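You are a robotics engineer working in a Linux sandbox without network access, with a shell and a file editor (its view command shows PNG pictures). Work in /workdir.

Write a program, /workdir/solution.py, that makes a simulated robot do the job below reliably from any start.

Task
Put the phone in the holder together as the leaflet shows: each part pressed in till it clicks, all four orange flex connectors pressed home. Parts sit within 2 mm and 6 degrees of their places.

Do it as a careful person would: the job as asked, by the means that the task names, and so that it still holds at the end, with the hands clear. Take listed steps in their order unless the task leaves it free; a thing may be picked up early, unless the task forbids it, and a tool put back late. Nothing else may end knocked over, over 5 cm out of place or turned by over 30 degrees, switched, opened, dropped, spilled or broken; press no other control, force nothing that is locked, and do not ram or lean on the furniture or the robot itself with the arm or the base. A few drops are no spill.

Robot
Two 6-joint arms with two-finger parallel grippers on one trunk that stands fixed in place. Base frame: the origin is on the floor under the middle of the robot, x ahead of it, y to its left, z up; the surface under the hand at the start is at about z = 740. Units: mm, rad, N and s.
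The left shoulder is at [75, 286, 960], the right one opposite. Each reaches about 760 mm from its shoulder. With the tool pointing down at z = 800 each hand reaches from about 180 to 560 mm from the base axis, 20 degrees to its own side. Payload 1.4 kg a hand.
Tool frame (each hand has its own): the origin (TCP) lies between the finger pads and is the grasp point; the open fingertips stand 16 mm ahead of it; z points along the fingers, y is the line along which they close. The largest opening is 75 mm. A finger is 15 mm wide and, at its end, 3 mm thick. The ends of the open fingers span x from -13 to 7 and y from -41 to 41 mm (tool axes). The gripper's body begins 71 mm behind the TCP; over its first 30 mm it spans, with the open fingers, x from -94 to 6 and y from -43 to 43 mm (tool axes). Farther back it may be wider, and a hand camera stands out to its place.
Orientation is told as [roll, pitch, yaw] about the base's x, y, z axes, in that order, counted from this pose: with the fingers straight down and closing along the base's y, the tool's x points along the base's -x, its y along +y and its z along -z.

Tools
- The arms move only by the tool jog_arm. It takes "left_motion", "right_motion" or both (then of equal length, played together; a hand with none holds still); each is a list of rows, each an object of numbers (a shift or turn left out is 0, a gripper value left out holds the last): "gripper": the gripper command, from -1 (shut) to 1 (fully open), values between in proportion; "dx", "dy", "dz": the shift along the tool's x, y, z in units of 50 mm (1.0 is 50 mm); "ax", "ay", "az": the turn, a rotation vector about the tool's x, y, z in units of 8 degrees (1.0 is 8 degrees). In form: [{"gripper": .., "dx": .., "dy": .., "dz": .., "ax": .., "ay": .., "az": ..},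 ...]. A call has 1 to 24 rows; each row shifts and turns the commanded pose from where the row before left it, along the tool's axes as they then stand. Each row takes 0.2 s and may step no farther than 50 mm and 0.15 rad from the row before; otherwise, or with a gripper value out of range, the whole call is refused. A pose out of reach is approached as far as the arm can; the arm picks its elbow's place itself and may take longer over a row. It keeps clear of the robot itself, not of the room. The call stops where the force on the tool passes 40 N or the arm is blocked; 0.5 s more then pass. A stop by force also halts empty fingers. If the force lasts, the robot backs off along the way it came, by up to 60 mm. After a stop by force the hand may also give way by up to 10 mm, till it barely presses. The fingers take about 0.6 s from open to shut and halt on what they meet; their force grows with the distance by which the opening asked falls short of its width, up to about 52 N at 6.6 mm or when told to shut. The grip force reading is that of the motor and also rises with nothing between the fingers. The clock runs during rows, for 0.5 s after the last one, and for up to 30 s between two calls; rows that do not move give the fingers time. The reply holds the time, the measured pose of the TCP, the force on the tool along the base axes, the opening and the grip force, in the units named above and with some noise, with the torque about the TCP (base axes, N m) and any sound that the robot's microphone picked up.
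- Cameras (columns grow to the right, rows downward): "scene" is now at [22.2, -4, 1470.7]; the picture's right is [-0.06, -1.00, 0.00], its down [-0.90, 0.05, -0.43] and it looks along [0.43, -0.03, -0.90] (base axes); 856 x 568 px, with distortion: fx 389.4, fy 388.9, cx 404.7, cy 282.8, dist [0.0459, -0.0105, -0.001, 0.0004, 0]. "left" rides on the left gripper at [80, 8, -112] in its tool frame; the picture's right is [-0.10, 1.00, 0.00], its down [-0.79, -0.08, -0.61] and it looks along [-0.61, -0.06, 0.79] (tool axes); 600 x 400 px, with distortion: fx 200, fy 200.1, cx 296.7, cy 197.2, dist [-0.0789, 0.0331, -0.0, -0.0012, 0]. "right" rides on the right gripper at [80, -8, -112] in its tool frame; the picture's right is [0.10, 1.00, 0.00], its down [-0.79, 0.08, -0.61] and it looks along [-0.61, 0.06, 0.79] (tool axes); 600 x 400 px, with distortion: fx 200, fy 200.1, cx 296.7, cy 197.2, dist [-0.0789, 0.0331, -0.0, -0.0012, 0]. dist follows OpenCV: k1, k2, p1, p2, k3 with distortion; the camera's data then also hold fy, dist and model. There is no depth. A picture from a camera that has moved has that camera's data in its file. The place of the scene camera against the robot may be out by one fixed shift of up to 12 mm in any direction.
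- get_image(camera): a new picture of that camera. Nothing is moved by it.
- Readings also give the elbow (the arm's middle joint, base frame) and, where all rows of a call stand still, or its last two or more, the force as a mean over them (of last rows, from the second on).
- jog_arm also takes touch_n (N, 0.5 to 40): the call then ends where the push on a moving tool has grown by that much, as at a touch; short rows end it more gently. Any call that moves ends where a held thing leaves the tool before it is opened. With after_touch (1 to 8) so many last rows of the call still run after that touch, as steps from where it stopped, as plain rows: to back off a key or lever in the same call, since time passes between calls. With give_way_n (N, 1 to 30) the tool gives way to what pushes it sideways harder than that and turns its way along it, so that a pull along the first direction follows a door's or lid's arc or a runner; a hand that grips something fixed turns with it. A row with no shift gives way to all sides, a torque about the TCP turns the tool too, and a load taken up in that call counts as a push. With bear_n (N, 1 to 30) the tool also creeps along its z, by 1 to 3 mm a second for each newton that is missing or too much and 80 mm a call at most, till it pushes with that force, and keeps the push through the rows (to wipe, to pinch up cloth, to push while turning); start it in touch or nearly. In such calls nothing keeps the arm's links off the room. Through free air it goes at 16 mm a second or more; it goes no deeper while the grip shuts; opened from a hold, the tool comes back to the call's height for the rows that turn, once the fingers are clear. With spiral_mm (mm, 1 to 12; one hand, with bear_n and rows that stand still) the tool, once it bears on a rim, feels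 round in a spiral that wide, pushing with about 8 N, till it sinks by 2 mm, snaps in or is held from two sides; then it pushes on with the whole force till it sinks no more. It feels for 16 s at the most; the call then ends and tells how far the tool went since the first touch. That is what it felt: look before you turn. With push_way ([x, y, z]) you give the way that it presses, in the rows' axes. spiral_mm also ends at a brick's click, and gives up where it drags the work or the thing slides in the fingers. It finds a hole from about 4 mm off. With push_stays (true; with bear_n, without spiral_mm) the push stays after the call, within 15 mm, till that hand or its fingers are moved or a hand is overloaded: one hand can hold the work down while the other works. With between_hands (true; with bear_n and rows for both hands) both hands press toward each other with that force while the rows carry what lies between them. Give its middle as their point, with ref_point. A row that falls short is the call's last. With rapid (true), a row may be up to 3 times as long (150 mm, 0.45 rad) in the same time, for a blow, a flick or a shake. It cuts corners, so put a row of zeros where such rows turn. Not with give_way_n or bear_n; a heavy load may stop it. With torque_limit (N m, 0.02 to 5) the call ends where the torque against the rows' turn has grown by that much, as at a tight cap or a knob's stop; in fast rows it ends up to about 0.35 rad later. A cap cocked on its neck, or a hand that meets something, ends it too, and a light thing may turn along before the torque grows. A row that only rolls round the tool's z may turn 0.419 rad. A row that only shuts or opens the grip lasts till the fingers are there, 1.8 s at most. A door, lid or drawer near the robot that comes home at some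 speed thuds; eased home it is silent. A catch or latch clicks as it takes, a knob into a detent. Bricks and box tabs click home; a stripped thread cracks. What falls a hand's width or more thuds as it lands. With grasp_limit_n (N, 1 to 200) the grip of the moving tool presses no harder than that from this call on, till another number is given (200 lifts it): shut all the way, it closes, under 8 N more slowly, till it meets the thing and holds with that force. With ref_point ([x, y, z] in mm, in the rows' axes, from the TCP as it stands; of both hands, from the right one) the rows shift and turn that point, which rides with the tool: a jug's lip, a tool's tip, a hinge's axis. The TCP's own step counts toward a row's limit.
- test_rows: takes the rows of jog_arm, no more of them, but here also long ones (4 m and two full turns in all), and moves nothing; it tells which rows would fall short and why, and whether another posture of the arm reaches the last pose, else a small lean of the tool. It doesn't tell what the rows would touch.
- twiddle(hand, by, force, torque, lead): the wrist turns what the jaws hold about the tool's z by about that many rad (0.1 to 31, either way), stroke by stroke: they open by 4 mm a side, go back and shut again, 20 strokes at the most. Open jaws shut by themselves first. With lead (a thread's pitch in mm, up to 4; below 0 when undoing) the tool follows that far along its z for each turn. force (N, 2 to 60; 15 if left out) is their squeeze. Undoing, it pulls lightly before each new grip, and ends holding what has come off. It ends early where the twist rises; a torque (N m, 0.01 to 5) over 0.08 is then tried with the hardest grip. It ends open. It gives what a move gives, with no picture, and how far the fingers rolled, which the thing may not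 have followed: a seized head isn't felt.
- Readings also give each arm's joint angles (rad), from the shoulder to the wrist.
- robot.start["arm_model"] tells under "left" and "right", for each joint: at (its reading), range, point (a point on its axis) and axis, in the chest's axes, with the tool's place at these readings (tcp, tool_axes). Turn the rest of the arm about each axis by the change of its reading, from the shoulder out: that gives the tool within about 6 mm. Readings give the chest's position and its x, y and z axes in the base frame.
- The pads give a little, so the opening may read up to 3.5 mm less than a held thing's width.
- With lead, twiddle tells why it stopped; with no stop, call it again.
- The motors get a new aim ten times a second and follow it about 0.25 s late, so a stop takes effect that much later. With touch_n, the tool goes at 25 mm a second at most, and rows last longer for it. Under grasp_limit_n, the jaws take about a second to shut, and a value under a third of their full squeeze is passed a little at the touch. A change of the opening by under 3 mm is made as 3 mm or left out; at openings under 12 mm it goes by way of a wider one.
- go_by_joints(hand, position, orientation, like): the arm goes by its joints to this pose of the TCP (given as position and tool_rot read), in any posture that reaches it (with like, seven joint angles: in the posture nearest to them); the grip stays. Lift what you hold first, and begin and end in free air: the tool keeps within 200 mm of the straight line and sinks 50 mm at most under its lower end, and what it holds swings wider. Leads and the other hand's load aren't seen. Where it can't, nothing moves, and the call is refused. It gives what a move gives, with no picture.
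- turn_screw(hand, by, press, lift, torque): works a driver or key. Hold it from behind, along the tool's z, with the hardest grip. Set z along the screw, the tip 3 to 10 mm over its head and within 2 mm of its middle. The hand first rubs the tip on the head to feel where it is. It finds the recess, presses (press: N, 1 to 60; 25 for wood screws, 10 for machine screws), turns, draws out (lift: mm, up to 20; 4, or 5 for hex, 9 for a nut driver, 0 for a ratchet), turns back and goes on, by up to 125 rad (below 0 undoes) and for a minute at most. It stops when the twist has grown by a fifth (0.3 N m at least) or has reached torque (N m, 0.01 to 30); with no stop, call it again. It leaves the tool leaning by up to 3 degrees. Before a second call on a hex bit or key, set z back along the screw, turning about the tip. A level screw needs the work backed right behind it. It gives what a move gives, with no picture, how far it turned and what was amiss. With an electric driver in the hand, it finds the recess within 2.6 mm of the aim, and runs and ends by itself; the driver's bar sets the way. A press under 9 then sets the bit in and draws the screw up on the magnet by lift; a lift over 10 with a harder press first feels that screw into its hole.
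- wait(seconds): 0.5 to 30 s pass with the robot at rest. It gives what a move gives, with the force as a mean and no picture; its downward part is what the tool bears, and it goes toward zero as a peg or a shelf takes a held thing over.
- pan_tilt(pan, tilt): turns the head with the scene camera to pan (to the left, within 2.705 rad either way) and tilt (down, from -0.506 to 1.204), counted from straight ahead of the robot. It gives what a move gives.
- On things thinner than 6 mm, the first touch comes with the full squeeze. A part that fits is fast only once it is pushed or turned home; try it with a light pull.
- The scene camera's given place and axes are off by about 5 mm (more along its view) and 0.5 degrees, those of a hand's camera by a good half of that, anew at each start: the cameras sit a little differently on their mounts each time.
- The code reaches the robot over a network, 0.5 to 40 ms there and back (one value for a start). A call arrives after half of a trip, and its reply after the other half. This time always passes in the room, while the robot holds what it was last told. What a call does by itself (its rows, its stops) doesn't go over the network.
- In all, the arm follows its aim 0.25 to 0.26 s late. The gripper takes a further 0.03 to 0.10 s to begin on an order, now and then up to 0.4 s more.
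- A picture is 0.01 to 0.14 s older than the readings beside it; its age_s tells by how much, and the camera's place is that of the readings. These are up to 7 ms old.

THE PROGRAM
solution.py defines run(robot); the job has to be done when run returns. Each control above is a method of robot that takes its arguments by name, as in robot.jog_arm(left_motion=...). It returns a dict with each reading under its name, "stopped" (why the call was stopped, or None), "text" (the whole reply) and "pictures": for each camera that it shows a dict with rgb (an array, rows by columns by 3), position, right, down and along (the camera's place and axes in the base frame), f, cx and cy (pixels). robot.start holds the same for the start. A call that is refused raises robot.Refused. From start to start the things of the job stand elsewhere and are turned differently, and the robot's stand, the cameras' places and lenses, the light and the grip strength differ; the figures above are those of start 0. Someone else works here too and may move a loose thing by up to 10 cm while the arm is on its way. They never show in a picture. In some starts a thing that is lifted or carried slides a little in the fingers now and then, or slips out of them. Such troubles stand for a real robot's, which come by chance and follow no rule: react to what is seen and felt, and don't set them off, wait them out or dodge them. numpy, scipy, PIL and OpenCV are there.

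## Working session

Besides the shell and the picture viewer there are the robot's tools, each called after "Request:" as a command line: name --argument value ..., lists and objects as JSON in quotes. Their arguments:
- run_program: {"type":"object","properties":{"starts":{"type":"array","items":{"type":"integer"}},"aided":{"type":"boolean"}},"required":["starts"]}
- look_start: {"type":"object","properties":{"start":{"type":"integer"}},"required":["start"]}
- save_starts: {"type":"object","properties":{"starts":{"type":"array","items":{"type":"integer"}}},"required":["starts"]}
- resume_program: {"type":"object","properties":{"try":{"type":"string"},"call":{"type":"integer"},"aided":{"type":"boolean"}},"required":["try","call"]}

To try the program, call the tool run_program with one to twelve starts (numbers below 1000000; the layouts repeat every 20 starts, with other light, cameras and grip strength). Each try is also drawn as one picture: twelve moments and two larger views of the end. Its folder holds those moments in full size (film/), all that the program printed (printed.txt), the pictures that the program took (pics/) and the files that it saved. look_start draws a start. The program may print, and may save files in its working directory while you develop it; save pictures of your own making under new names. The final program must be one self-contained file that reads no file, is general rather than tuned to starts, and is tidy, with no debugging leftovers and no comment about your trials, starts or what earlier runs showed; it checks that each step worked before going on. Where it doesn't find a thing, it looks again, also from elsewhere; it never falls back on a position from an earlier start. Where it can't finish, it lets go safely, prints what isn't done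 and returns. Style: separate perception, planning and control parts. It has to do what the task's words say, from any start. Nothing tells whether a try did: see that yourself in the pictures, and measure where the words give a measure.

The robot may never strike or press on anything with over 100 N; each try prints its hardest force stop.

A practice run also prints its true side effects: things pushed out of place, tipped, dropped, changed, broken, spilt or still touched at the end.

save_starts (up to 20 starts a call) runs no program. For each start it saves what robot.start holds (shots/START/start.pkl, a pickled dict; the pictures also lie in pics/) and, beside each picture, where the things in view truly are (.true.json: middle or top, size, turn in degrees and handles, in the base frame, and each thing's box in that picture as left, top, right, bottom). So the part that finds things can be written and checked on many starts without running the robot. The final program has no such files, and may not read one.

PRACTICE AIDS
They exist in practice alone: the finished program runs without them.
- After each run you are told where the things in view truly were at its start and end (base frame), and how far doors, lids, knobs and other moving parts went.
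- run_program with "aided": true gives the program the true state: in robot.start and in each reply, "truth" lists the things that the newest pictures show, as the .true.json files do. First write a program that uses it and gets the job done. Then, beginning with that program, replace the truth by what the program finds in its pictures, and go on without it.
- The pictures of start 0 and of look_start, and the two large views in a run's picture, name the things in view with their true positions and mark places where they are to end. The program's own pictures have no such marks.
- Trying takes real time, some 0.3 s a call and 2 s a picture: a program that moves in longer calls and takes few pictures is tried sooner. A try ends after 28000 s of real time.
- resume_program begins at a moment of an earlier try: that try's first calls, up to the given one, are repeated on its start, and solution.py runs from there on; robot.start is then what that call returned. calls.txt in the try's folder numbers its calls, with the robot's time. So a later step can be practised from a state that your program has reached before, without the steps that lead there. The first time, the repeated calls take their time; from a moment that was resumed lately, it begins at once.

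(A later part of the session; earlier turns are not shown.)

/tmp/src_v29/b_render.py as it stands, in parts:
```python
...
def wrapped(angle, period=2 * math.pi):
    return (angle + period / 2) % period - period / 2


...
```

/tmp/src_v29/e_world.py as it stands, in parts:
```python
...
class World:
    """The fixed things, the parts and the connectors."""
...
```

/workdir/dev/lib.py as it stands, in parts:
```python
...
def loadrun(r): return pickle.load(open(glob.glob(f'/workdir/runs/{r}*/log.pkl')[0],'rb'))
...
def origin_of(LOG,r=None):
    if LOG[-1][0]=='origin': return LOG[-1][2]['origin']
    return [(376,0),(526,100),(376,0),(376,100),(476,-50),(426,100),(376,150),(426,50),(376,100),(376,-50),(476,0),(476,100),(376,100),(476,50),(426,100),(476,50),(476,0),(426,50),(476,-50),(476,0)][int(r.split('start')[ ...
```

Request:
run_program --starts '[580,581,582,583,584,585,586,587,589,590,594,598]' --aided true

```text
start 580: the program ran to its end; ended at 979 s after 551 calls; force stops 0; side effects: none; picture: runs/049_start580/film.png
truly, at the start (base frame, mm): earpiece middle [257.0, 204.0, 745.0], turned -101.0 degrees; light sensor middle [261.0, 275.0, 752.0], turned -85.0 degrees; logic board middle [421.0, 174.0, 751.0], turned -96.0 degrees; copper shield middle [356.0, 181.0, 744.0], turned -82.0 degrees; tin shield middle [291.0, 254.0, 744.0], turned -88.0 degrees; main camera middle [327.0, 268.0, 745.0], turned -74.0 degrees; wide-angle camera middle [364.0, 225.0, 752.0], turned -95.0 degrees; port board middle [264.0, -165.0, 752.0], turned -79.0 degrees; brass shield middle [316.0, -283.0, 744.0], turned -73.0 degrees; vibration motor middle [264.0, -287.0, 752.0], turned -90.0 degrees; loudspeaker middle [355.0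, -206.0, 745.0], turned -116.0 degrees; earphone jack middle [279.0, -236.0, 745.0], turned -69.0 degrees; pouch battery middle [418.0, -183.0, 752.0], turned -87.0 degrees; camera cover middle [423.0, 274.0, 750.0], turned -91.0 degrees; speaker cover middle [418.0, -287.0, 750.0], turned -94.0 degrees; display connector middle [381.0, 28.0, 765.0], turned to 120.0 degrees (shut 0.0, open 125.0)
truly, at the end (base frame, mm): logic board middle [376.0, 52.0, 758.0], turned -90.0 degrees; main camera middle [356.0, 62.0, 760.0], turned -90.0 degrees; wide-angle camera middle [354.0, 43.0, 760.0], turned -90.0 degrees; pouch battery middle [376.0, -8.0, 759.0], turned -90.0 degrees; camera cover middle [376.0, 57.0, 761.0], turned -90.0 degrees; speaker cover middle [376.0, -65.0, 761.0], turned -90.0 degrees; round cell middle [258.0, -530.0, 752.0], turned -90.0 degrees; round cell middle [307.0, -530.0, 752.0], turned 90.0 degrees; round cell middle [357.0, -530.0, 752.0], turned -90.0 degrees; contact plate middle [438.0, -525.0, 752.0], turned -90.0 degrees; round cell middle [258.0, -630.0, 752.0], turned 90.0 degrees; round cell middle [307.0, -630.0, 752.0], turned -90.0 degrees; contact plate middle [438.0, -580.0, 752.0], turned -90.0 degrees; round cell middle [357.0, -630.0, 752.0], turned 90.0 degrees; contact plate middle [438.0, -635.0, 752.0], turned -90.0 degrees; phone frame middle [376.0, 0.0, 757.0], turned -90.0 degrees
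truly, parts that move: display connector turns from 0 (shut) to 125 (open) degrees: 120 at the start, -0 to 120 on the way, -0 at the end; port connector turns from 0 (shut) to 125 (open) degrees: 120 at the start, 120 to 120 on the way, 120 at the end; pouch battery connector turns from 0 (shut) to 125 (open) degrees: -0 at the start, -0 to -0 on the way, -0 at the end; fingerprint connector turns from 0 (shut) to 125 (open) degrees: -0 at the start, -0 to -0 on the way, -0 at the end
117 c58 p16 put light se [-0.2 0.1 0] [0 -0.1 -11.3] 0.85 T[0 0.2 1.6] y-10 t1/0 2
199 c105 p23 GONE earpiece T[28.9 -45.1 0.5] y-5 t0/0
211 c109 p24 GONE earpiece T[-0.9 4.3 0.5] y-83 t0/0
639 c338 p57 TROUBLE the right hand has come down on something
657 c348 p60 search earphone jack ['earph'] [-96.6 -235.6 3] False T[-0.4 -0.4 0] y-0 t0/0
669 c354 p62 MARKS earphone jack 1.49 ['1.22', '1.62'] T[-0.4 -0.3 0] y1 t0/0
979 c551 p86 FINAL unseen []
done 16 4 clock 979 calls 551 pics 87 real 1417 cpu 93

start 581: the program ran to its end; ended at 1232 s after 636 calls; force stops 0; side effects: none; picture: runs/049_start581/film.png
truly, at the start (base frame, mm): earpiece middle [408.0, 322.0, 745.0], turned -94.0 degrees; logic board middle [571.0, 270.0, 751.0], turned -94.0 degrees; copper shield middle [449.0, 283.0, 744.0], turned -90.0 degrees; tin shield middle [488.0, 344.0, 744.0], turned -77.0 degrees; main camera middle [510.0, 294.0, 745.0], turned -62.0 degrees; port board middle [414.0, -88.0, 745.0], turned -80.0 degrees; brass shield middle [489.0, -64.0, 744.0], turned -125.0 degrees; vibration motor middle [414.0, -187.0, 752.0], turned -90.0 degrees; loudspeaker middle [487.0, -104.0, 745.0], turned -77.0 degrees; earphone jack middle [415.0, -141.0, 745.0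], turned -104.0 degrees; pouch battery middle [568.0, -83.0, 752.0], turned -87.0 degrees; camera cover middle [572.0, 379.0, 750.0], turned -89.0 degrees; speaker cover middle [568.0, -187.0, 750.0], turned -94.0 degrees; round cell middle [408.0, -430.0, 752.0], turned -90.0 degrees; round cell middle [408.0, -530.0, 752.0], turned 90.0 degrees; round cell middle [458.0, -430.0, 752.0], turned 90.0 degrees
truly, at the end (base frame, mm): logic board middle [526.0, 151.0, 758.0], turned -90.0 degrees; main camera middle [505.0, 161.0, 760.0], turned -90.0 degrees; wide-angle camera middle [504.0, 143.0, 760.0], turned -90.0 degrees; pouch battery middle [526.0, 91.0, 759.0], turned -90.0 degrees; camera cover middle [526.0, 156.0, 761.0], turned -90.0 degrees; speaker cover middle [526.0, 35.0, 761.0], turned -90.0 degrees; round cell middle [408.0, -430.0, 752.0], turned -90.0 degrees; round cell middle [458.0, -430.0, 752.0], turned 90.0 degrees; round cell middle [408.0, -530.0, 752.0], turned 90.0 degrees; round cell middle [508.0, -430.0, 752.0], turned -90.0 degrees; round cell middle [458.0, -530.0, 752.0], turned -90.0 degrees; round cell middle [508.0, -530.0, 752.0], turned 90.0 degrees; phone frame middle [526.0, 100.0, 757.0], turned -90.0 degrees; contact plate middle [588.0, -425.0, 752.0], turned -90.0 degrees; contact plate middle [588.0, -480.0, 752.0], turned -90.0 degrees
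truly, parts that move: display connector turns from 0 (shut) to 125 (open) degrees: 120 at the start, -0 to 120 on the way, -0 at the end; pouch battery connector turns from 0 (shut) to 125 (open) degrees: 95 at the start, 95 to 95 on the way, 95 at the end; port connector turns from 0 (shut) to 125 (open) degrees: 120 at the start, 120 to 120 on the way, 120 at the end; fingerprint connector turns from 0 (shut) to 125 (open) degrees: -0 at the start, -0 to -0 on the way, -0 at the end
293 c141 p27 TROUBLE the fingers missed the logic board
317 c153 p30 search logic board ['logic'] [60.9 169.1 9.9] False T[0.1 -0.1 -0.1] y-1 t0/0
765 c372 p65 TROUBLE the fingers missed the earphone jack
788 c384 p68 search earphone jack ['earph'] [-112.3 -241 3] False T[0.3 0 0] y0 t0/0
795 c388 p70 MARKS earphone jack 1.96 ['1.87', '2.04'] T[0.3 -0.2 0] y0 t0/0
1232 c636 p102 FINAL unseen [] brass [-0.1 0.6 0.9] y3 t0
done 16 4 clock 1232 calls 636 pics 103 real 1678 cpu 152

start 582: the program ran to its end; ended at 883 s after 511 calls; force stops 0; side effects: none; picture: runs/049_start582/film.png
truly, at the start (base frame, mm): earpiece middle [318.0, 277.0, 745.0], turned -111.0 degrees; light sensor middle [261.0, 275.0, 752.0], turned -85.0 degrees; logic board middle [421.0, 174.0, 751.0], turned -96.0 degrees; copper shield middle [351.0, 162.0, 744.0], turned -63.0 degrees; tin shield middle [317.0, 233.0, 749.0], turned -117.0 degrees; main camera middle [350.0, 272.0, 745.0], turned -61.0 degrees; port board middle [266.0, -189.0, 745.0], turned -86.0 degrees; brass shield middle [303.0, -275.0, 744.0], turned -105.0 degrees; vibration motor middle [264.0, -287.0, 752.0], turned -90.0 degrees; loudspeaker middle [355.0, -215.0, 745.0], turned -102.0 degrees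; pouch battery middle [413.0, -186.0, 752.0], turned -87.0 degrees; camera cover middle [414.0, 278.0, 750.0], turned -86.0 degrees; speaker cover middle [422.0, -283.0, 750.0], turned -92.0 degrees; display connector middle [381.0, 28.0, 765.0], turned to 120.0 degrees (shut 0.0, open 125.0); phone frame middle [376.0, 0.0, 757.0], turned -90.0 degrees; phone leaflet middle [638.0, 20.0, 873.0], turned -79.0 degrees
truly, at the end (base frame, mm): logic board middle [376.0, 52.0, 758.0], turned -90.0 degrees; main camera middle [356.0, 62.0, 760.0], turned -90.0 degrees; wide-angle camera middle [354.0, 43.0, 760.0], turned -90.0 degrees; pouch battery middle [376.0, -9.0, 759.0], turned -90.0 degrees; camera cover middle [376.0, 56.0, 761.0], turned -90.0 degrees; speaker cover middle [376.0, -65.0, 761.0], turned -90.0 degrees; round cell middle [258.0, -530.0, 752.0], turned -90.0 degrees; round cell middle [307.0, -530.0, 752.0], turned 90.0 degrees; round cell middle [357.0, -530.0, 752.0], turned -90.0 degrees; contact plate middle [438.0, -525.0, 752.0], turned -90.0 degrees; round cell middle [258.0, -630.0, 752.0], turned 90.0 degrees; round cell middle [307.0, -630.0, 752.0], turned -90.0 degrees; contact plate middle [438.0, -580.0, 752.0], turned -90.0 degrees; round cell middle [357.0, -630.0, 752.0], turned 90.0 degrees; phone frame middle [376.0, 0.0, 757.0], turned -90.0 degrees; contact plate middle [438.0, -635.0, 752.0], turned -90.0 degrees
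truly, parts that move: display connector turns from 0 (shut) to 125 (open) degrees: 120 at the start, -0 to 120 on the way, -0 at the end; fingerprint connector turns from 0 (shut) to 125 (open) degrees: 120 at the start, -0 to 120 on the way, -0 at the end; pouch battery connector turns from 0 (shut) to 125 (open) degrees: -0 at the start, -0 to -0 on the way, -0 at the end
882 c511 p75 FINAL unseen []
done 16 4 clock 882 calls 511 pics 76 real 1365 cpu 106

start 583: the program ran to its end; ended at 930 s after 527 calls; force stops 0; side effects: none; picture: runs/049_start583/film.png
truly, at the start (base frame, mm): earpiece middle [259.0, 287.0, 745.0], turned -76.0 degrees; light sensor middle [261.0, 375.0, 752.0], turned -85.0 degrees; logic board middle [417.0, 270.0, 751.0], turned -99.0 degrees; copper shield middle [308.0, 276.0, 744.0], turned -71.0 degrees; tin shield middle [311.0, 376.0, 744.0], turned -83.0 degrees; main camera middle [447.0, 322.0, 745.0], turned -83.0 degrees; wide-angle camera middle [364.0, 325.0, 752.0], turned -95.0 degrees; port board middle [270.0, -64.0, 752.0], turned -84.0 degrees; brass shield middle [310.0, -93.0, 744.0], turned -119.0 degrees; vibration motor middle [264.0, -187.0, 752.0], turned -90.0 degrees; loudspeaker middle [356.0, -104.0, 745.0], turned -92.0 degrees; earphone jack middle [266.0, -114.0, 745.0], turned -79.0 degrees; pouch battery middle [418.0, -83.0, 752.0], turned -87.0 degrees; camera cover middle [420.0, 375.0, 750.0], turned -84.0 degrees; speaker cover middle [331.0, -188.0, 744.0], turned -95.0 degrees; phone frame middle [376.0, 100.0, 757.0], turned -90.0 degrees
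truly, at the end (base frame, mm): logic board middle [376.0, 152.0, 758.0], turned -89.0 degrees; main camera middle [356.0, 162.0, 760.0], turned -89.0 degrees; wide-angle camera middle [354.0, 143.0, 760.0], turned -89.0 degrees; pouch battery middle [376.0, 92.0, 759.0], turned -90.0 degrees; camera cover middle [376.0, 157.0, 761.0], turned -90.0 degrees; speaker cover middle [376.0, 35.0, 761.0], turned -90.0 degrees; round cell middle [258.0, -430.0, 752.0], turned -90.0 degrees; round cell middle [307.0, -430.0, 752.0], turned 90.0 degrees; round cell middle [357.0, -430.0, 752.0], turned -90.0 degrees; round cell middle [258.0, -530.0, 752.0], turned 90.0 degrees; round cell middle [307.0, -530.0, 752.0], turned -90.0 degrees; contact plate middle [438.0, -425.0, 752.0], turned -90.0 degrees; round cell middle [357.0, -530.0, 752.0], turned 90.0 degrees; contact plate middle [438.0, -480.0, 752.0], turned -90.0 degrees; contact plate middle [438.0, -535.0, 752.0], turned -90.0 degrees; phone frame middle [376.0, 100.0, 757.0], turned -90.0 degrees
truly, parts that move: display connector turns from 0 (shut) to 125 (open) degrees: 120 at the start, -0 to 120 on the way, -0 at the end; fingerprint connector turns from 0 (shut) to 125 (open) degrees: 120 at the start, -0 to 120 on the way, -0 at the end; pouch battery connector turns from 0 (shut) to 125 (open) degrees: 95 at the start, -0 to 95 on the way, -0 at the end; port connector turns from 0 (shut) to 125 (open) degrees: 120 at the start, 120 to 120 on the way, 120 at the end
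930 c527 p77 FINAL unseen []
done 16 4 clock 930 calls 527 pics 78 real 1435 cpu 91

start 584: the program ran to its end; ended at 1087 s after 581 calls; force stops 0; side effects: none; picture: runs/049_start584/film.png
truly, at the start (base frame, mm): logic board middle [515.0, 121.0, 751.0], turned -98.0 degrees; copper shield middle [403.0, 110.0, 749.0], turned -82.0 degrees; tin shield middle [438.0, 141.0, 744.0], turned -84.0 degrees; port board middle [364.0, -223.0, 752.0], turned -80.0 degrees; brass shield middle [368.0, -306.0, 744.0], turned -129.0 degrees; loudspeaker middle [407.0, -234.0, 745.0], turned -80.0 degrees; pouch battery middle [518.0, -233.0, 752.0], turned -87.0 degrees; camera cover middle [528.0, 230.0, 750.0], turned -87.0 degrees; speaker cover middle [518.0, -337.0, 750.0], turned -94.0 degrees; phone frame middle [476.0, -50.0, 757.0], turned -90.0 degrees
truly, at the end (base frame, mm): logic board middle [476.0, 2.0, 758.0], turned -90.0 degrees; main camera middle [455.0, 12.0, 760.0], turned -89.0 degrees; wide-angle camera middle [454.0, -7.0, 760.0], turned -90.0 degrees; pouch battery middle [476.0, -59.0, 759.0], turned -90.0 degrees; camera cover middle [476.0, 6.0, 761.0], turned -90.0 degrees; speaker cover middle [476.0, -115.0, 761.0], turned -90.0 degrees; round cell middle [358.0, -580.0, 752.0], turned -90.0 degrees; round cell middle [407.0, -580.0, 752.0], turned 90.0 degrees; round cell middle [457.0, -580.0, 752.0], turned -90.0 degrees; round cell middle [358.0, -680.0, 752.0], turned 90.0 degrees; phone frame middle [476.0, -50.0, 757.0], turned -90.0 degrees; round cell middle [407.0, -680.0, 752.0], turned -90.0 degrees; contact plate middle [538.0, -575.0, 752.0], turned -90.0 degrees
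truly, parts that move: fingerprint connector turns from 0 (shut) to 125 (open) degrees: 120 at the start, 120 to 120 on the way, 120 at the end; display connector turns from 0 (shut) to 125 (open) degrees: 120 at the start, 120 to 120 on the way, 120 at the end; pouch battery connector turns from 0 (shut) to 125 (open) degrees: 95 at the start, 95 to 95 on the way, 95 at the end; port connector turns from 0 (shut) to 125 (open) degrees: 120 at the start, -0 to 120 on the way, -0 at the end
148 c71 p18 search selfie camera ['selfi'] [-114.8 154.8 9.9] False T[-0.2 0.2 0.5] y2 t0/0
1087 c581 p89 FINAL unseen []
done 16 4 clock 1087 calls 581 pics 90 real 1604 cpu 146

start 585: the program ran to its end; ended at 979 s after 534 calls; force stops 0; side effects: none; picture: runs/049_start585/film.png
truly, at the start (base frame, mm): earpiece middle [350.0, 382.0, 745.0], turned -110.0 degrees; logic board middle [466.0, 265.0, 751.0], turned -95.0 degrees; copper shield middle [339.0, 285.0, 744.0], turned -101.0 degrees; tin shield middle [403.0, 258.0, 744.0], turned -82.0 degrees; main camera middle [397.0, 356.0, 745.0], turned -78.0 degrees; port board middle [313.0, -93.0, 745.0], turned -82.0 degrees; brass shield middle [372.0, -174.0, 744.0], turned -81.0 degrees; vibration motor middle [314.0, -187.0, 752.0], turned -90.0 degrees; loudspeaker middle [406.0, -87.0, 745.0], turned -106.0 degrees; earphone jack middle [358.0, -123.0, 745.0], turned -81.0 degrees; pouch battery middle [469.0, -89.0, 752.0], turned -92.0 degrees; camera cover middle [483.0, 371.0, 750.0], turned -83.0 degrees; speaker cover middle [468.0, -187.0, 750.0], turned -94.0 degrees; phone frame middle [426.0, 100.0, 757.0], turned -90.0 degrees; round cell middle [308.0, -430.0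, 752.0], turned -90.0 degrees; round cell middle [358.0, -430.0, 752.0], turned 90.0 degrees
truly, at the end (base frame, mm): logic board middle [426.0, 152.0, 758.0], turned -90.0 degrees; main camera middle [406.0, 162.0, 760.0], turned -89.0 degrees; wide-angle camera middle [404.0, 143.0, 760.0], turned -89.0 degrees; pouch battery middle [426.0, 92.0, 759.0], turned -89.0 degrees; camera cover middle [426.0, 157.0, 761.0], turned -89.0 degrees; speaker cover middle [426.0, 35.0, 761.0], turned -91.0 degrees; round cell middle [308.0, -430.0, 752.0], turned -90.0 degrees; round cell middle [358.0, -430.0, 752.0], turned 90.0 degrees; round cell middle [308.0, -530.0, 752.0], turned 90.0 degrees; round cell middle [408.0, -430.0, 752.0], turned -90.0 degrees; round cell middle [358.0, -530.0, 752.0], turned -90.0 degrees; round cell middle [408.0, -530.0, 752.0], turned 90.0 degrees; contact plate middle [488.0, -425.0, 752.0], turned -90.0 degrees; contact plate middle [488.0, -480.0, 752.0], turned -90.0 degrees; phone frame middle [426.0, 100.0, 757.0], turned -90.0 degrees; contact plate middle [488.0, -535.0, 752.0], turned -90.0 degrees
truly, parts that move: display connector turns from 0 (shut) to 125 (open) degrees: 120 at the start, 120 to 120 on the way, 120 at the end; fingerprint connector turns from 0 (shut) to 125 (open) degrees: 120 at the start, -0 to 120 on the way, -0 at the end; pouch battery connector turns from 0 (shut) to 125 (open) degrees: 95 at the start, 95 to 95 on the way, 95 at the end; port connector turns from 0 (shut) to 125 (open) degrees: 120 at the start, 120 to 120 on the way, 120 at the end
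634 c338 p57 >> stopped in row 8 (left hand): the held thing left the tool; the commanded pose is now the measured one
634 c338 p57 TROUBLE the left arm stopped: stopped in row 8 (left hand): the held thing left the tool; the commanded pose is now the measured one
650 c346 p60 search loudspeaker ['louds'] [-17.9 -190.2 3] False T[-0.1 0.2 0.2] y0 t0/0
690 c352 p62 MARKS loudspeaker 0.77 ['0.82', '0.71'] T[-0.2 0.2 0.2] y0 t0/0
979 c534 p86 FINAL unseen []
done 16 4 clock 979 calls 534 pics 87 real 1498 cpu 136

start 586: the program ran to its end; ended at 841 s after 487 calls; force stops 0; side effects: none; picture: runs/049_start586/film.png
truly, at the start (base frame, mm): earpiece middle [264.0, 396.0, 745.0], turned -96.0 degrees; light sensor middle [261.0, 425.0, 752.0], turned -85.0 degrees; logic board middle [421.0, 320.0, 751.0], turned -94.0 degrees; copper shield middle [312.0, 304.0, 751.0], turned -83.0 degrees; tin shield middle [331.0, 423.0, 744.0], turned -83.0 degrees; main camera middle [355.0, 318.0, 745.0], turned -89.0 degrees; wide-angle camera middle [364.0, 375.0, 752.0], turned -95.0 degrees; port board middle [264.0, -13.0, 752.0], turned -85.0 degrees; brass shield middle [306.0, -59.0, 744.0], turned -95.0 degrees; vibration motor middle [264.0, -137.0, 752.0], turned -90.0 degrees; loudspeaker middle [360.0, -50.0, 745.0], turned -104.0 degrees; earphone jack middle [346.0, -134.0, 745.0], turned -82.0 degrees; pouch battery middle [418.0, -33.0, 752.0], turned -87.0 degrees; camera cover middle [434.0, 425.0, 750.0], turned -90.0 degrees; speaker cover middle [418.0, -137.0, 750.0], turned -94.0 degrees; display connector middle [381.0, 178.0, 765.0], turned to 120.0 degrees (shut 0.0, open 125.0)
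truly, at the end (base frame, mm): logic board middle [376.0, 202.0, 758.0], turned -90.0 degrees; main camera middle [356.0, 212.0, 760.0], turned -89.0 degrees; wide-angle camera middle [354.0, 193.0, 760.0], turned -90.0 degrees; pouch battery middle [376.0, 141.0, 759.0], turned -90.0 degrees; camera cover middle [376.0, 206.0, 761.0], turned -90.0 degrees; speaker cover middle [376.0, 85.0, 761.0], turned -90.0 degrees; round cell middle [258.0, -380.0, 752.0], turned -90.0 degrees; round cell middle [307.0, -380.0, 752.0], turned 90.0 degrees; round cell middle [357.0, -380.0, 752.0], turned -90.0 degrees; round cell middle [258.0, -480.0, 752.0], turned 90.0 degrees; round cell middle [307.0, -480.0, 752.0], turned -90.0 degrees; round cell middle [357.0, -480.0, 752.0], turned 90.0 degrees; contact plate middle [438.0, -375.0, 752.0], turned -90.0 degrees; contact plate middle [438.0, -430.0, 752.0], turned -90.0 degrees; phone frame middle [376.0, 150.0, 757.0], turned -90.0 degrees; contact plate middle [438.0, -485.0, 752.0], turned -90.0 degrees
truly, parts that move: display connector turns from 0 (shut) to 125 (open) degrees: 120 at the start, -0 to 120 on the way, -0 at the end; pouch battery connector turns from 0 (shut) to 125 (open) degrees: 95 at the start, -0 to 95 on the way, -0 at the end; port connector turns from 0 (shut) to 125 (open) degrees: 120 at the start, 120 to 120 on the way, 120 at the end; fingerprint connector turns from 0 (shut) to 125 (open) degrees: -0 at the start, -0 to -0 on the way, -0 at the end
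841 c487 p75 FINAL unseen []
done 16 4 clock 841 calls 487 pics 76 real 1331 cpu 101

start 587: the program ran to its end; ended at 1008 s after 572 calls; force stops 0; side effects: none; picture: runs/049_start587/film.png
truly, at the start (base frame, mm): earpiece middle [307.0, 243.0, 745.0], turned -98.0 degrees; light sensor middle [311.0, 325.0, 752.0], turned -85.0 degrees; logic board middle [472.0, 219.0, 751.0], turned -85.0 degrees; copper shield middle [411.0, 217.0, 744.0], turned -77.0 degrees; tin shield middle [314.0, 294.0, 744.0], turned -75.0 degrees; main camera middle [359.0, 322.0, 745.0], turned -97.0 degrees; wide-angle camera middle [414.0, 275.0, 752.0], turned -95.0 degrees; port board middle [327.0, -114.0, 750.0], turned -84.0 degrees; brass shield middle [370.0, -100.0, 744.0], turned -94.0 degrees; vibration motor middle [314.0, -237.0, 752.0], turned -90.0 degrees; loudspeaker middle [406.0, -135.0, 745.0], turned -99.0 degrees; earphone jack middle [384.0, -225.0, 745.0], turned -94.0 degrees; pouch battery middle [468.0, -133.0, 752.0], turned -87.0 degrees; camera cover middle [473.0, 323.0, 750.0], turned -91.0 degrees; speaker cover middle [468.0, -237.0, 750.0], turned -94.0 degrees; phone frame middle [426.0, 50.0, 757.0], turned -90.0 degrees
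truly, at the end (base frame, mm): logic board middle [426.0, 102.0, 758.0], turned -90.0 degrees; main camera middle [405.0, 112.0, 760.0], turned -90.0 degrees; wide-angle camera middle [404.0, 93.0, 760.0], turned -89.0 degrees; pouch battery middle [426.0, 41.0, 759.0], turned -90.0 degrees; camera cover middle [426.0, 106.0, 761.0], turned -90.0 degrees; speaker cover middle [426.0, -15.0, 761.0], turned -90.0 degrees; round cell middle [308.0, -480.0, 752.0], turned -90.0 degrees; round cell middle [357.0, -480.0, 752.0], turned 90.0 degrees; round cell middle [407.0, -480.0, 752.0], turned -90.0 degrees; round cell middle [308.0, -580.0, 752.0], turned 90.0 degrees; round cell middle [357.0, -580.0, 752.0], turned -90.0 degrees; contact plate middle [488.0, -475.0, 752.0], turned -90.0 degrees; round cell middle [407.0, -580.0, 752.0], turned 90.0 degrees; contact plate middle [488.0, -530.0, 752.0], turned -90.0 degrees; phone frame middle [426.0, 50.0, 757.0], turned -90.0 degrees; contact plate middle [488.0, -585.0, 752.0], turned -90.0 degrees
truly, parts that move: pouch battery connector turns from 0 (shut) to 125 (open) degrees: -0 at the start, -0 to -0 on the way, -0 at the end; fingerprint connector turns from 0 (shut) to 125 (open) degrees: -0 at the start, -0 to -0 on the way, -0 at the end; display connector turns from 0 (shut) to 125 (open) degrees: -0 at the start, -0 to -0 on the way, -0 at the end
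138 c70 p16 TROUBLE the fingers missed the selfie camera
151 c79 p19 search selfie camera ['selfi'] [-57 159.9 9.9] False T[0 0.1 0.5] y-2 t0/0
160 c83 p21 MARKS selfie camera 0.94 ['0.97', '0.91'] T[0 0.1 0.5] y-1 t0/0
1008 c572 p85 FINAL unseen []
done 16 4 clock 1008 calls 572 pics 86 real 1484 cpu 94

start 589: the program ran to its end; ended at 879 s after 502 calls; force stops 0; side effects: none; picture: runs/049_start589/film.png
truly, at the start (base frame, mm): earpiece middle [262.0, 188.0, 745.0], turned -115.0 degrees; light sensor middle [261.0, 225.0, 752.0], turned -85.0 degrees; logic board middle [425.0, 122.0, 751.0], turned -93.0 degrees; copper shield middle [364.0, 104.0, 744.0], turned -78.0 degrees; tin shield middle [313.0, 198.0, 744.0], turned -118.0 degrees; main camera middle [342.0, 143.0, 745.0], turned -66.0 degrees; wide-angle camera middle [364.0, 175.0, 752.0], turned -95.0 degrees; port board middle [275.0, -213.0, 751.0], turned -81.0 degrees; brass shield middle [334.0, -331.0, 744.0], turned -117.0 degrees; vibration motor middle [264.0, -337.0, 752.0], turned -90.0 degrees; loudspeaker middle [346.0, -249.0, 745.0], turned -82.0 degrees; earphone jack middle [258.0, -309.0, 745.0], turned -95.0 degrees; pouch battery middle [418.0, -233.0, 752.0], turned -87.0 degrees; camera cover middle [431.0, 229.0, 750.0], turned -90.0 degrees; speaker cover middle [418.0, -337.0, 750.0], turned -94.0 degrees; display connector middle [380.0, -22.0, 765.0], turned to 120.0 degrees (shut 0.0, open 125.0)
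truly, at the end (base frame, mm): logic board middle [376.0, 2.0, 758.0], turned -90.0 degrees; main camera middle [355.0, 11.0, 760.0], turned -90.0 degrees; wide-angle camera middle [354.0, -7.0, 760.0], turned -90.0 degrees; pouch battery middle [376.0, -59.0, 759.0], turned -90.0 degrees; camera cover middle [376.0, 6.0, 761.0], turned -90.0 degrees; speaker cover middle [376.0, -115.0, 761.0], turned -90.0 degrees; round cell middle [258.0, -580.0, 752.0], turned -90.0 degrees; round cell middle [307.0, -580.0, 752.0], turned 90.0 degrees; round cell middle [357.0, -580.0, 752.0], turned -90.0 degrees; contact plate middle [438.0, -575.0, 752.0], turned -90.0 degrees; round cell middle [258.0, -680.0, 752.0], turned 90.0 degrees; phone frame middle [376.0, -50.0, 757.0], turned -90.0 degrees; round cell middle [307.0, -680.0, 752.0], turned -90.0 degrees; contact plate middle [438.0, -630.0, 752.0], turned -90.0 degrees; round cell middle [357.0, -680.0, 752.0], turned 90.0 degrees; contact plate middle [438.0, -685.0, 752.0], turned -90.0 degrees
truly, parts that move: display connector turns from 0 (shut) to 125 (open) degrees: 120 at the start, -0 to 120 on the way, -0 at the end; port connector turns from 0 (shut) to 125 (open) degrees: -0 at the start, -0 to -0 on the way, -0 at the end; fingerprint connector turns from 0 (shut) to 125 (open) degrees: -0 at the start, -0 to -0 on the way, -0 at the end; pouch battery connector turns from 0 (shut) to 125 (open) degrees: -0 at the start, -0 to -0 on the way, -0 at the end
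878 c502 p75 FINAL unseen []
done 16 4 clock 878 calls 502 pics 76 real 1361 cpu 94

start 590: the program ran to its end; ended at 978 s after 553 calls; force stops 0; side effects: none; picture: runs/049_start590/film.png
truly, at the start (base frame, mm): earpiece middle [400.0, 191.0, 745.0], turned -81.0 degrees; light sensor middle [361.0, 275.0, 752.0], turned -85.0 degrees; logic board middle [522.0, 168.0, 751.0], turned -96.0 degrees; copper shield middle [457.0, 177.0, 744.0], turned -59.0 degrees; tin shield middle [393.0, 268.0, 744.0], turned -85.0 degrees; main camera middle [363.0, 185.0, 745.0], turned -58.0 degrees; port board middle [369.0, -161.0, 752.0], turned -85.0 degrees; brass shield middle [416.0, -291.0, 744.0], turned -116.0 degrees; vibration motor middle [364.0, -287.0, 752.0], turned -90.0 degrees; loudspeaker middle [451.0, -172.0, 745.0], turned -95.0 degrees; earphone jack middle [413.0, -228.0, 745.0], turned -85.0 degrees; pouch battery middle [514.0, -184.0, 752.0], turned -85.0 degrees; camera cover middle [528.0, 280.0, 750.0], turned -87.0 degrees; speaker cover middle [518.0, -287.0, 750.0], turned -94.0 degrees; phone frame middle [476.0, 0.0, 757.0], turned -90.0 degrees; round cell middle [358.0, -530.0, 752.0], turned -90.0 degrees
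truly, at the end (base frame, mm): logic board middle [476.0, 52.0, 758.0], turned -90.0 degrees; main camera middle [455.0, 62.0, 760.0], turned -90.0 degrees; wide-angle camera middle [454.0, 43.0, 760.0], turned -90.0 degrees; pouch battery middle [476.0, -9.0, 759.0], turned -90.0 degrees; camera cover middle [476.0, 56.0, 761.0], turned -91.0 degrees; speaker cover middle [476.0, -65.0, 761.0], turned -90.0 degrees; round cell middle [358.0, -530.0, 752.0], turned -90.0 degrees; round cell middle [407.0, -530.0, 752.0], turned 90.0 degrees; round cell middle [457.0, -530.0, 752.0], turned -90.0 degrees; round cell middle [358.0, -630.0, 752.0], turned 90.0 degrees; round cell middle [407.0, -630.0, 752.0], turned -90.0 degrees; contact plate middle [538.0, -525.0, 752.0], turned -90.0 degrees; round cell middle [457.0, -630.0, 752.0], turned 90.0 degrees; contact plate middle [538.0, -580.0, 752.0], turned -90.0 degrees; phone frame middle [476.0, 0.0, 757.0], turned -90.0 degrees
truly, parts that move: display connector turns from 0 (shut) to 125 (open) degrees: 120 at the start, 120 to 120 on the way, 120 at the end; fingerprint connector turns from 0 (shut) to 125 (open) degrees: 120 at the start, 120 to 120 on the way, 120 at the end
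125 c60 p16 put light se [0.8 -0.2 0] [2.9 -1.1 0] 0.84 T[3 -0.8 1.6] y-1 t6/0 2
978 c553 p84 FINAL unseen []
done 16 4 clock 978 calls 553 pics 85 real 1481 cpu 110

start 594: the program ran to its end; ended at 933 s after 519 calls; force stops 0; side effects: none; picture: runs/049_start594/film.png
truly, at the start (base frame, mm): earpiece middle [416.0, 381.0, 745.0], turned -88.0 degrees; light sensor middle [311.0, 375.0, 752.0], turned -85.0 degrees; logic board middle [471.0, 270.0, 751.0], turned -94.0 degrees; copper shield middle [358.0, 277.0, 744.0], turned -90.0 degrees; tin shield middle [471.0, 323.0, 744.0], turned -123.0 degrees; main camera middle [338.0, 401.0, 745.0], turned -82.0 degrees; wide-angle camera middle [414.0, 325.0, 752.0], turned -95.0 degrees; port board middle [314.0, -59.0, 752.0], turned -81.0 degrees; brass shield middle [405.0, -186.0, 744.0], turned -105.0 degrees; vibration motor middle [314.0, -187.0, 752.0], turned -90.0 degrees; loudspeaker middle [409.0, -86.0, 745.0], turned -105.0 degrees; earphone jack middle [350.0, -90.0, 745.0], turned -67.0 degrees; pouch battery middle [468.0, -83.0, 752.0], turned -87.0 degrees; camera cover middle [478.0, 380.0, 750.0], turned -87.0 degrees; speaker cover middle [471.0, -182.0, 750.0], turned -89.0 degrees; display connector middle [430.0, 128.0, 765.0], turned to 120.0 degrees (shut 0.0, open 125.0)
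truly, at the end (base frame, mm): logic board middle [426.0, 152.0, 758.0], turned -91.0 degrees; main camera middle [405.0, 162.0, 760.0], turned -91.0 degrees; wide-angle camera middle [404.0, 144.0, 760.0], turned -90.0 degrees; pouch battery middle [426.0, 92.0, 759.0], turned -90.0 degrees; camera cover middle [426.0, 157.0, 761.0], turned -90.0 degrees; speaker cover middle [426.0, 35.0, 761.0], turned -91.0 degrees; round cell middle [308.0, -430.0, 752.0], turned -90.0 degrees; round cell middle [358.0, -430.0, 752.0], turned 90.0 degrees; round cell middle [408.0, -430.0, 752.0], turned -90.0 degrees; round cell middle [308.0, -530.0, 752.0], turned 90.0 degrees; round cell middle [358.0, -530.0, 752.0], turned -90.0 degrees; round cell middle [408.0, -530.0, 752.0], turned 90.0 degrees; contact plate middle [488.0, -425.0, 752.0], turned -90.0 degrees; contact plate middle [488.0, -480.0, 752.0], turned -90.0 degrees; phone frame middle [426.0, 100.0, 757.0], turned -90.0 degrees; contact plate middle [488.0, -535.0, 752.0], turned -90.0 degrees
truly, parts that move: display connector turns from 0 (shut) to 125 (open) degrees: 120 at the start, -0 to 120 on the way, -0 at the end; fingerprint connector turns from 0 (shut) to 125 (open) degrees: 120 at the start, -0 to 120 on the way, -0 at the end; pouch battery connector turns from 0 (shut) to 125 (open) degrees: 95 at the start, 95 to 95 on the way, 95 at the end; port connector turns from 0 (shut) to 125 (open) degrees: 120 at the start, -0 to 120 on the way, -0 at the end
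271 c143 p27 put tin shie [-0.4 -0.2 0] [-1.8 0.3 -1.2] 0.95 T[-2.4 -0.3 1.9] y-0 t0/0 1
285 c155 p27 drag tin shield 12
580 c298 p51 put vibratio [0 -0.1 0] [-1.7 1.3 0] 0.84 T[-2.4 1.3 1.6] y8 t1/0 2
604 c311 p52 drag vibration motor 13
933 c519 p78 FINAL unseen [] coppe [-0.2 0.5 0.9] y3 t0 vibra [0.6 0.3 0.6] y8 t0
done 16 4 clock 933 calls 519 pics 79 real 1445 cpu 110

start 598: the program ran to its end; ended at 954 s after 528 calls; force stops 0; side effects: none; picture: runs/049_start598/film.png
truly, at the start (base frame, mm): logic board middle [521.0, 120.0, 751.0], turned -94.0 degrees; copper shield middle [419.0, 129.0, 744.0], turned -75.0 degrees; tin shield middle [370.0, 196.0, 744.0], turned -107.0 degrees; main camera middle [392.0, 229.0, 745.0], turned -83.0 degrees; port board middle [372.0, -211.0, 752.0], turned -84.0 degrees; brass shield middle [386.0, -286.0, 744.0], turned -78.0 degrees; vibration motor middle [364.0, -337.0, 752.0], turned -90.0 degrees; loudspeaker middle [457.0, -225.0, 745.0], turned -97.0 degrees; pouch battery middle [518.0, -233.0, 752.0], turned -87.0 degrees; camera cover middle [532.0, 224.0, 750.0], turned -89.0 degrees; speaker cover middle [523.0, -337.0, 750.0], turned -96.0 degrees; phone frame middle [476.0, -50.0, 757.0], turned -90.0 degrees; display connector middle [480.0, -22.0, 765.0], turned to 120.0 degrees (shut 0.0, open 125.0); round cell middle [358.0, -580.0, 752.0], turned -90.0 degrees; round cell middle [407.0, -580.0, 752.0], turned 90.0 degrees
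truly, at the end (base frame, mm): logic board middle [476.0, 2.0, 758.0], turned -90.0 degrees; main camera middle [456.0, 12.0, 760.0], turned -90.0 degrees; wide-angle camera middle [454.0, -7.0, 760.0], turned -89.0 degrees; pouch battery middle [476.0, -59.0, 759.0], turned -90.0 degrees; camera cover middle [476.0, 6.0, 761.0], turned -91.0 degrees; speaker cover middle [476.0, -115.0, 761.0], turned -90.0 degrees; round cell middle [358.0, -580.0, 752.0], turned -90.0 degrees; round cell middle [407.0, -580.0, 752.0], turned 90.0 degrees; round cell middle [457.0, -580.0, 752.0], turned -90.0 degrees; round cell middle [358.0, -680.0, 752.0], turned 90.0 degrees; phone frame middle [476.0, -50.0, 757.0], turned -90.0 degrees; round cell middle [407.0, -680.0, 752.0], turned -90.0 degrees; contact plate middle [538.0, -575.0, 752.0], turned -90.0 degrees
truly, parts that move: display connector turns from 0 (shut) to 125 (open) degrees: 120 at the start, -0 to 120 on the way, -0 at the end; fingerprint connector turns from 0 (shut) to 125 (open) degrees: 120 at the start, -0 to 120 on the way, -0 at the end; pouch battery connector turns from 0 (shut) to 125 (open) degrees: 95 at the start, -0 to 95 on the way, -0 at the end; port connector turns from 0 (shut) to 125 (open) degrees: 120 at the start, -0 to 120 on the way, -0 at the end
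954 c528 p82 FINAL unseen []
done 16 4 clock 954 calls 528 pics 83 real 1429 cpu 93
```

```bash
cd /workdir; grep -h "FINAL" runs/04[3-9]_*/notes.txt | cut -d' ' -f4- | sed 's/unseen \[[^]]*\]//' | grep -v "^FINAL *$" | cut -c1-200; grep -n "light sensor\|vibration motor\|selfie" src/a_*.py | cut -c1-200; awk '$1>=100 && $1<=200' runs/049_start580/notes.txt | cut -c1-140; awk '$1>=110 && $1<=170' runs/049_start590/notes.txt | cut -c1-140
```

```text
FINAL  coppe [1.4 0.2 0.9] y0 t0 brass [0.2 1.6 0.9] y1 t0
FINAL  vibra [-0.4 0.3 0.6] y3 t0
FINAL  selfi [0 0.2 0.5] y8 t0 earpi [-0.1 0.2 0.6] y4 t0
FINAL  selfi [0 0.2 0.5] y4 t0
FINAL  light [0 0.2 0.6] y5 t0 vibra [0.6 0.3 0.6] y10 t0 selfi [0 0.2 1.5] y0 t0
FINAL  light [0 0.2 0.6] y-10 t0 earpi [-0.1 0.2 0.6] y4 t0 vibra [-32.4 56.3 3.6] y-9 t90
FINAL  brass [-0.1 0.6 0.9] y3 t0
FINAL  coppe [-0.2 0.5 0.9] y3 t0 vibra [0.6 0.3 0.6] y8 t0
src/a_model.py:62:    "light sensor": [block("red", 0, 0, 9, 6, 0, 3), disc("lens", 2, 0, 2.2, 3, 3),
src/a_model.py:64:    "selfie camera": [block("dark", 0, 0, 6, 6, 0, 2.6), disc("metal", 0, 0, 5.3, 2.6, 3.3),
src/a_model.py:85:    "vibration motor": [disc("metal", 0, 0, 10, 0, 3), disc("grey", 0, 0, 7.2, 3, 3)],
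src/a_model.py:104:    ("light sensor", None, (-19, 75.75, FLOOR), 2), ("selfie camera", None, (0, 75.75, FLOOR), 4),
src/a_model.py:109:    ("brass shield", "port board", (0, 0.15, BOARD), 2), ("vibration motor", None, (27.35, -58.3, FLOOR), 4),
src/a_model.py:114:ROUND = {"vibration motor"}
src/a_model.py:115:FAINT = {"selfie camera"}       # its corners do not show against the dark frame
src/a_place.py:34:    "light sensor": (-115, 275, 5), "selfie camera": (-115, 155, 8), "earpiece": (-115, 215, -6),
src/a_place.py:37:    "port board": (-112, -163, 5), "brass shield": (-112, -230, -7), "vibration motor": (-112, -287, 0),
103 c49 p14 held [0.9 0.4 -0.4 -0.2 0.3 0.3] T[2 0 2.2] y-0 t23/0
117 c58 p16 put light se [-0.2 0.1 0] [0 -0.1 -11.3] 0.85 T[0 0.2 1.6] y-10 t1/0 2
127 c62 p17 surprise [5 -2.3 -1 -0.5 0.8 0]
127 c62 p17 hover light se [-19.2 75.7 18.1] [-0.2 0 0 0.2] 0.85 T[0.2 0.3 0.4] y1 t1/0
131 c65 p17 grip l [-0.3 0 -0] 7.8 9.0 lean 0.2 yaw -100.4 n 3
133 c67 p18 held [-0.4 0.3 -0.2 -0.4 -0.3 -0.1] T[0.4 -0.7 0.1] y0 t2/0
148 c76 p19 put light se [0.3 0.4 0] [-0.5 -0.6 1.3] 0.88 T[0 -0.8 1.6] y0 t0/0 1
154 c80 p19 press light se True [-2.2 3.6 8.3] [-19.5 74.4 23.3] [-1.3 0 -3.7] l 0.00 n 2
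164 c84 p20 hover selfie c [-59.3 164.3 9.9] [0.2 0 0 9.6] 0.76 T[-0.7 -0.3 0.5] y2 t0/0
168 c87 p20 grip l [0 0 -0.4] 5.5 6.0 lean 0.0 yaw -1.6 n 3
174 c90 p21 held [0.4 0.3 -0.4 0 0 -0.1] T[0 0 -0.2] y1 t0/0
182 c96 p22 put selfie c [0.3 -0.3 0] [-0.5 -0.2 0] 0.73 T[0 -0.8 1.5] y1 t0/0 1
189 c101 p22 press selfie c True [0.3 0.2 10.8] [1.4 75.7 23.9] [1.3 1.3 -5.1] l 0.01 n 3
199 c105 p23 GONE earpiece T[28.9 -45.1 0.5] y-5 t0/0
125 c60 p16 put light se [0.8 -0.2 0] [2.9 -1.1 0] 0.84 T[3 -0.8 1.6] y-1 t6/0 2
133 c63 p17 hover light se [-16.5 73.9 18.1] [-0.4 -0.7 0 0.8] 0.84 T[0.5 1.1 0.4] y-2 t6/0
137 c66 p17 grip l [-0.1 0 0.2] 8.0 9.0 lean -0.4 yaw -88.4 n 3
139 c68 p18 held [0.4 0.6 -0.2 0 0.1 0.1] T[0.2 2.5 1.5] y-0 t4/0
155 c78 p19 put light se [0 0.1 0] [-0.4 -0.3 -1.5] 0.86 T[0 0.2 1.6] y-1 t0/0 1
169 c85 p20 press light se True [-7.4 4.9 8.5] [-17.8 74.8 23.2] [0.8 0.6 -3.4] l 0.00 n 2
```

```bash
cd /workdir/dev && cat > t17.py <<'EOF'
from lib import *
# yaw / offset of every part as last seen after its latch
import collections
res=collections.defaultdict(list)
W=World()
for d in sorted(glob.glob('/workdir/runs/04[3-9]_*/log.pkl')):
    r=d.split('/')[-2]
    LOG,PICS=loadrun(r); O=origin_of(LOG)
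    last={}
    for i,(c,k,o) in enumerate(LOG):
        for t in o.get('truth') or []:
            if t['name'] in W.parts: last[t['name']]=(i,t)
    for n,(i,t) in last.items():
        p=W.parts[n]; y=57.3*wrapped(math.radians(t['yaw']+90),2*math.pi/min(4,p.turns))
        if abs(t['centre'][0]-O[0])<40 and abs(t['centre'][1]-O[1])<85 and t['tilt']<3: res[n].append((round(abs(y)),r[:3]+'_'+r[-3:]))
for n,v in res.items(): print(n,len(v),sorted(v)[::-1][:5])
EOF
python t17.py
```

```text
earpiece 27 [(4, '048_565'), (4, '047_544'), (2, '049_598'), (2, '047_417'), (1, '049_590')]
light sensor 28 [(10, '048_565'), (5, '048_560'), (4, '048_567'), (1, '049_598'), (1, '049_594')]
logic board 27 [(1, '049_594'), (1, '049_583'), (1, '048_565'), (1, '048_563'), (0, '049_598')]
copper shield 26 [(3, '049_594'), (3, '047_544'), (2, '049_584'), (1, '049_590'), (1, '049_585')]
tin shield 27 [(2, '049_585'), (1, '049_598'), (1, '049_594'), (1, '049_589'), (1, '049_587')]
main camera 26 [(1, '049_594'), (1, '049_586'), (1, '049_585'), (1, '049_584'), (1, '049_583')]
wide-angle camera 26 [(1, '049_598'), (1, '049_587'), (1, '049_585'), (1, '049_583'), (1, '048_565')]
port board 26 [(2, '049_587'), (2, '047_557'), (1, '049_590'), (1, '049_589'), (1, '049_586')]
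brass shield 26 [(3, '049_581'), (2, '049_587'), (2, '049_583'), (2, '047_541'), (1, '049_594')]
vibration motor 24 [(10, '048_560'), (8, '049_594'), (2, '048_563'), (2, '047_541'), (1, '049_590')]
loudspeaker 25 [(2, '048_565'), (1, '049_590'), (1, '047_544'), (1, '047_502'), (1, '047_417')]
earphone jack 25 [(2, '048_560'), (2, '047_544'), (1, '049_590'), (1, '049_585'), (1, '047_543')]
pouch battery 22 [(1, '049_585'), (0, '049_598'), (0, '049_594'), (0, '049_590'), (0, '049_589')]
camera cover 22 [(1, '049_598'), (1, '049_590'), (1, '049_585'), (0, '049_594'), (0, '049_589')]
speaker cover 22 [(1, '049_594'), (1, '049_585'), (0, '049_598'), (0, '049_590'), (0, '049_589')]
selfie camera 27 [(8, '047_544'), (4, '047_558'), (1, '049_598'), (1, '049_587'), (1, '049_585')]
```

```bash
cd /workdir && grep -i "selfie" runs/047_start544/notes.txt | cut -c1-150; grep -i "selfie" runs/047_start558/notes.txt | cut -c1-150 | head; grep -i "light se" runs/048_start565/notes.txt | cut -c1-150; grep -i "light se" runs/048_start560/notes.txt | cut -c1-150;  grep -i "light se" runs/048_start567/notes.txt | cut -c1-150; sed -n 1,132p src/c_align.py | grep -n "def fit_part" -A42
```

```text
133 c64 p17 hover selfie c [-115 154.3 9.9] [-0.5 -0.2 0 2.1] 0.61 T[0 0.7 0.5] y-4 t0/0
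167 c82 p20 put selfie c [-0.1 0.2 0] [0.3 0.2 0] 0.55 T[0 0.2 1.5] y9 t0/0 2
192 c94 p21 press selfie c True [3.7 -3.3 15.8] [1.6 76.7 23.6] [2 3.3 -5.8] l 0.01 n 3
153 c73 p17 hover selfie c [-114.6 155 9.9] [0.2 0.3 0 -0.5] 0.75 T[-0.4 0 0.5] y2 t0/0
185 c91 p19 put selfie c [-0.2 0.9 0] [0.5 -0.2 0] 0.70 T[0 -0.8 1.5] y0 t0/0 1
213 c106 p20 press selfie c True [5 -2.7 14.9] [1.7 76.6 22.2] [1.2 3 -4] l 0.01 n 3
59 c39 p12 search light sensor ['light', 'selfi', 'earpi', 'logic', 'tin s', 'coppe', 'wide-', 'main ', 'camer'] [-114.9 275.1 9.9] False T[-0.1 -0.1 
95 c42 p13 hover light se [-114.6 275 9.9] [0.3 -0.2 0 -1.1] 0.89 T[-0.4 0 0.6] y2 t0/0
116 c55 p16 put light se [-1.6 -2 0] [-0.7 -1.1 -0.1] 0.71 T[-1 -0.8 1.6] y-1 t21/0 2
138 c66 p17 press light se True [-5.6 0.6 15.5] [-19 75.1 23.4] [0.8 2.4 -4.4] l 0.01 n 3
64 c41 p12 search light sensor ['light', 'selfi', 'earpi', 'logic', 'tin s', 'coppe', 'wide-', 'main ', 'camer'] [-115 275 9.9] False T[0 0 0.6] y-0 t
97 c44 p13 hover light se [-114.7 275.1 9.9] [0.3 0 0 0.3] 0.90 T[-0.3 -0.1 0.6] y-1 t0/0
121 c58 p16 put light se [-0.2 2.6 0] [-0.2 1.5 3.8] 0.76 T[0 1.2 1.6] y-1 t34/0 2
140 c67 p17 press light se True [5.1 -2.1 9] [-17.8 77.4 22.7] [0.6 1.8 -2.9] l 0.00 n 2
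61 c40 p12 search light sensor ['light', 'selfi', 'earpi', 'logic', 'tin s', 'coppe', 'wide-', 'main ', 'camer'] [-114.9 275 9.9] False T?
97 c43 p13 hover light se [-114.8 275 9.9] [0.1 -0.1 0 1.8] 0.91 T[-0.2 0 0.6] y0 t0/0
122 c58 p16 put light se [0 -1.6 0] [1.9 -1.4 2.8] 0.80 T[1 -1.8 1.6] y0 t6/0 2
143 c70 p17 drag light sensor 12
```

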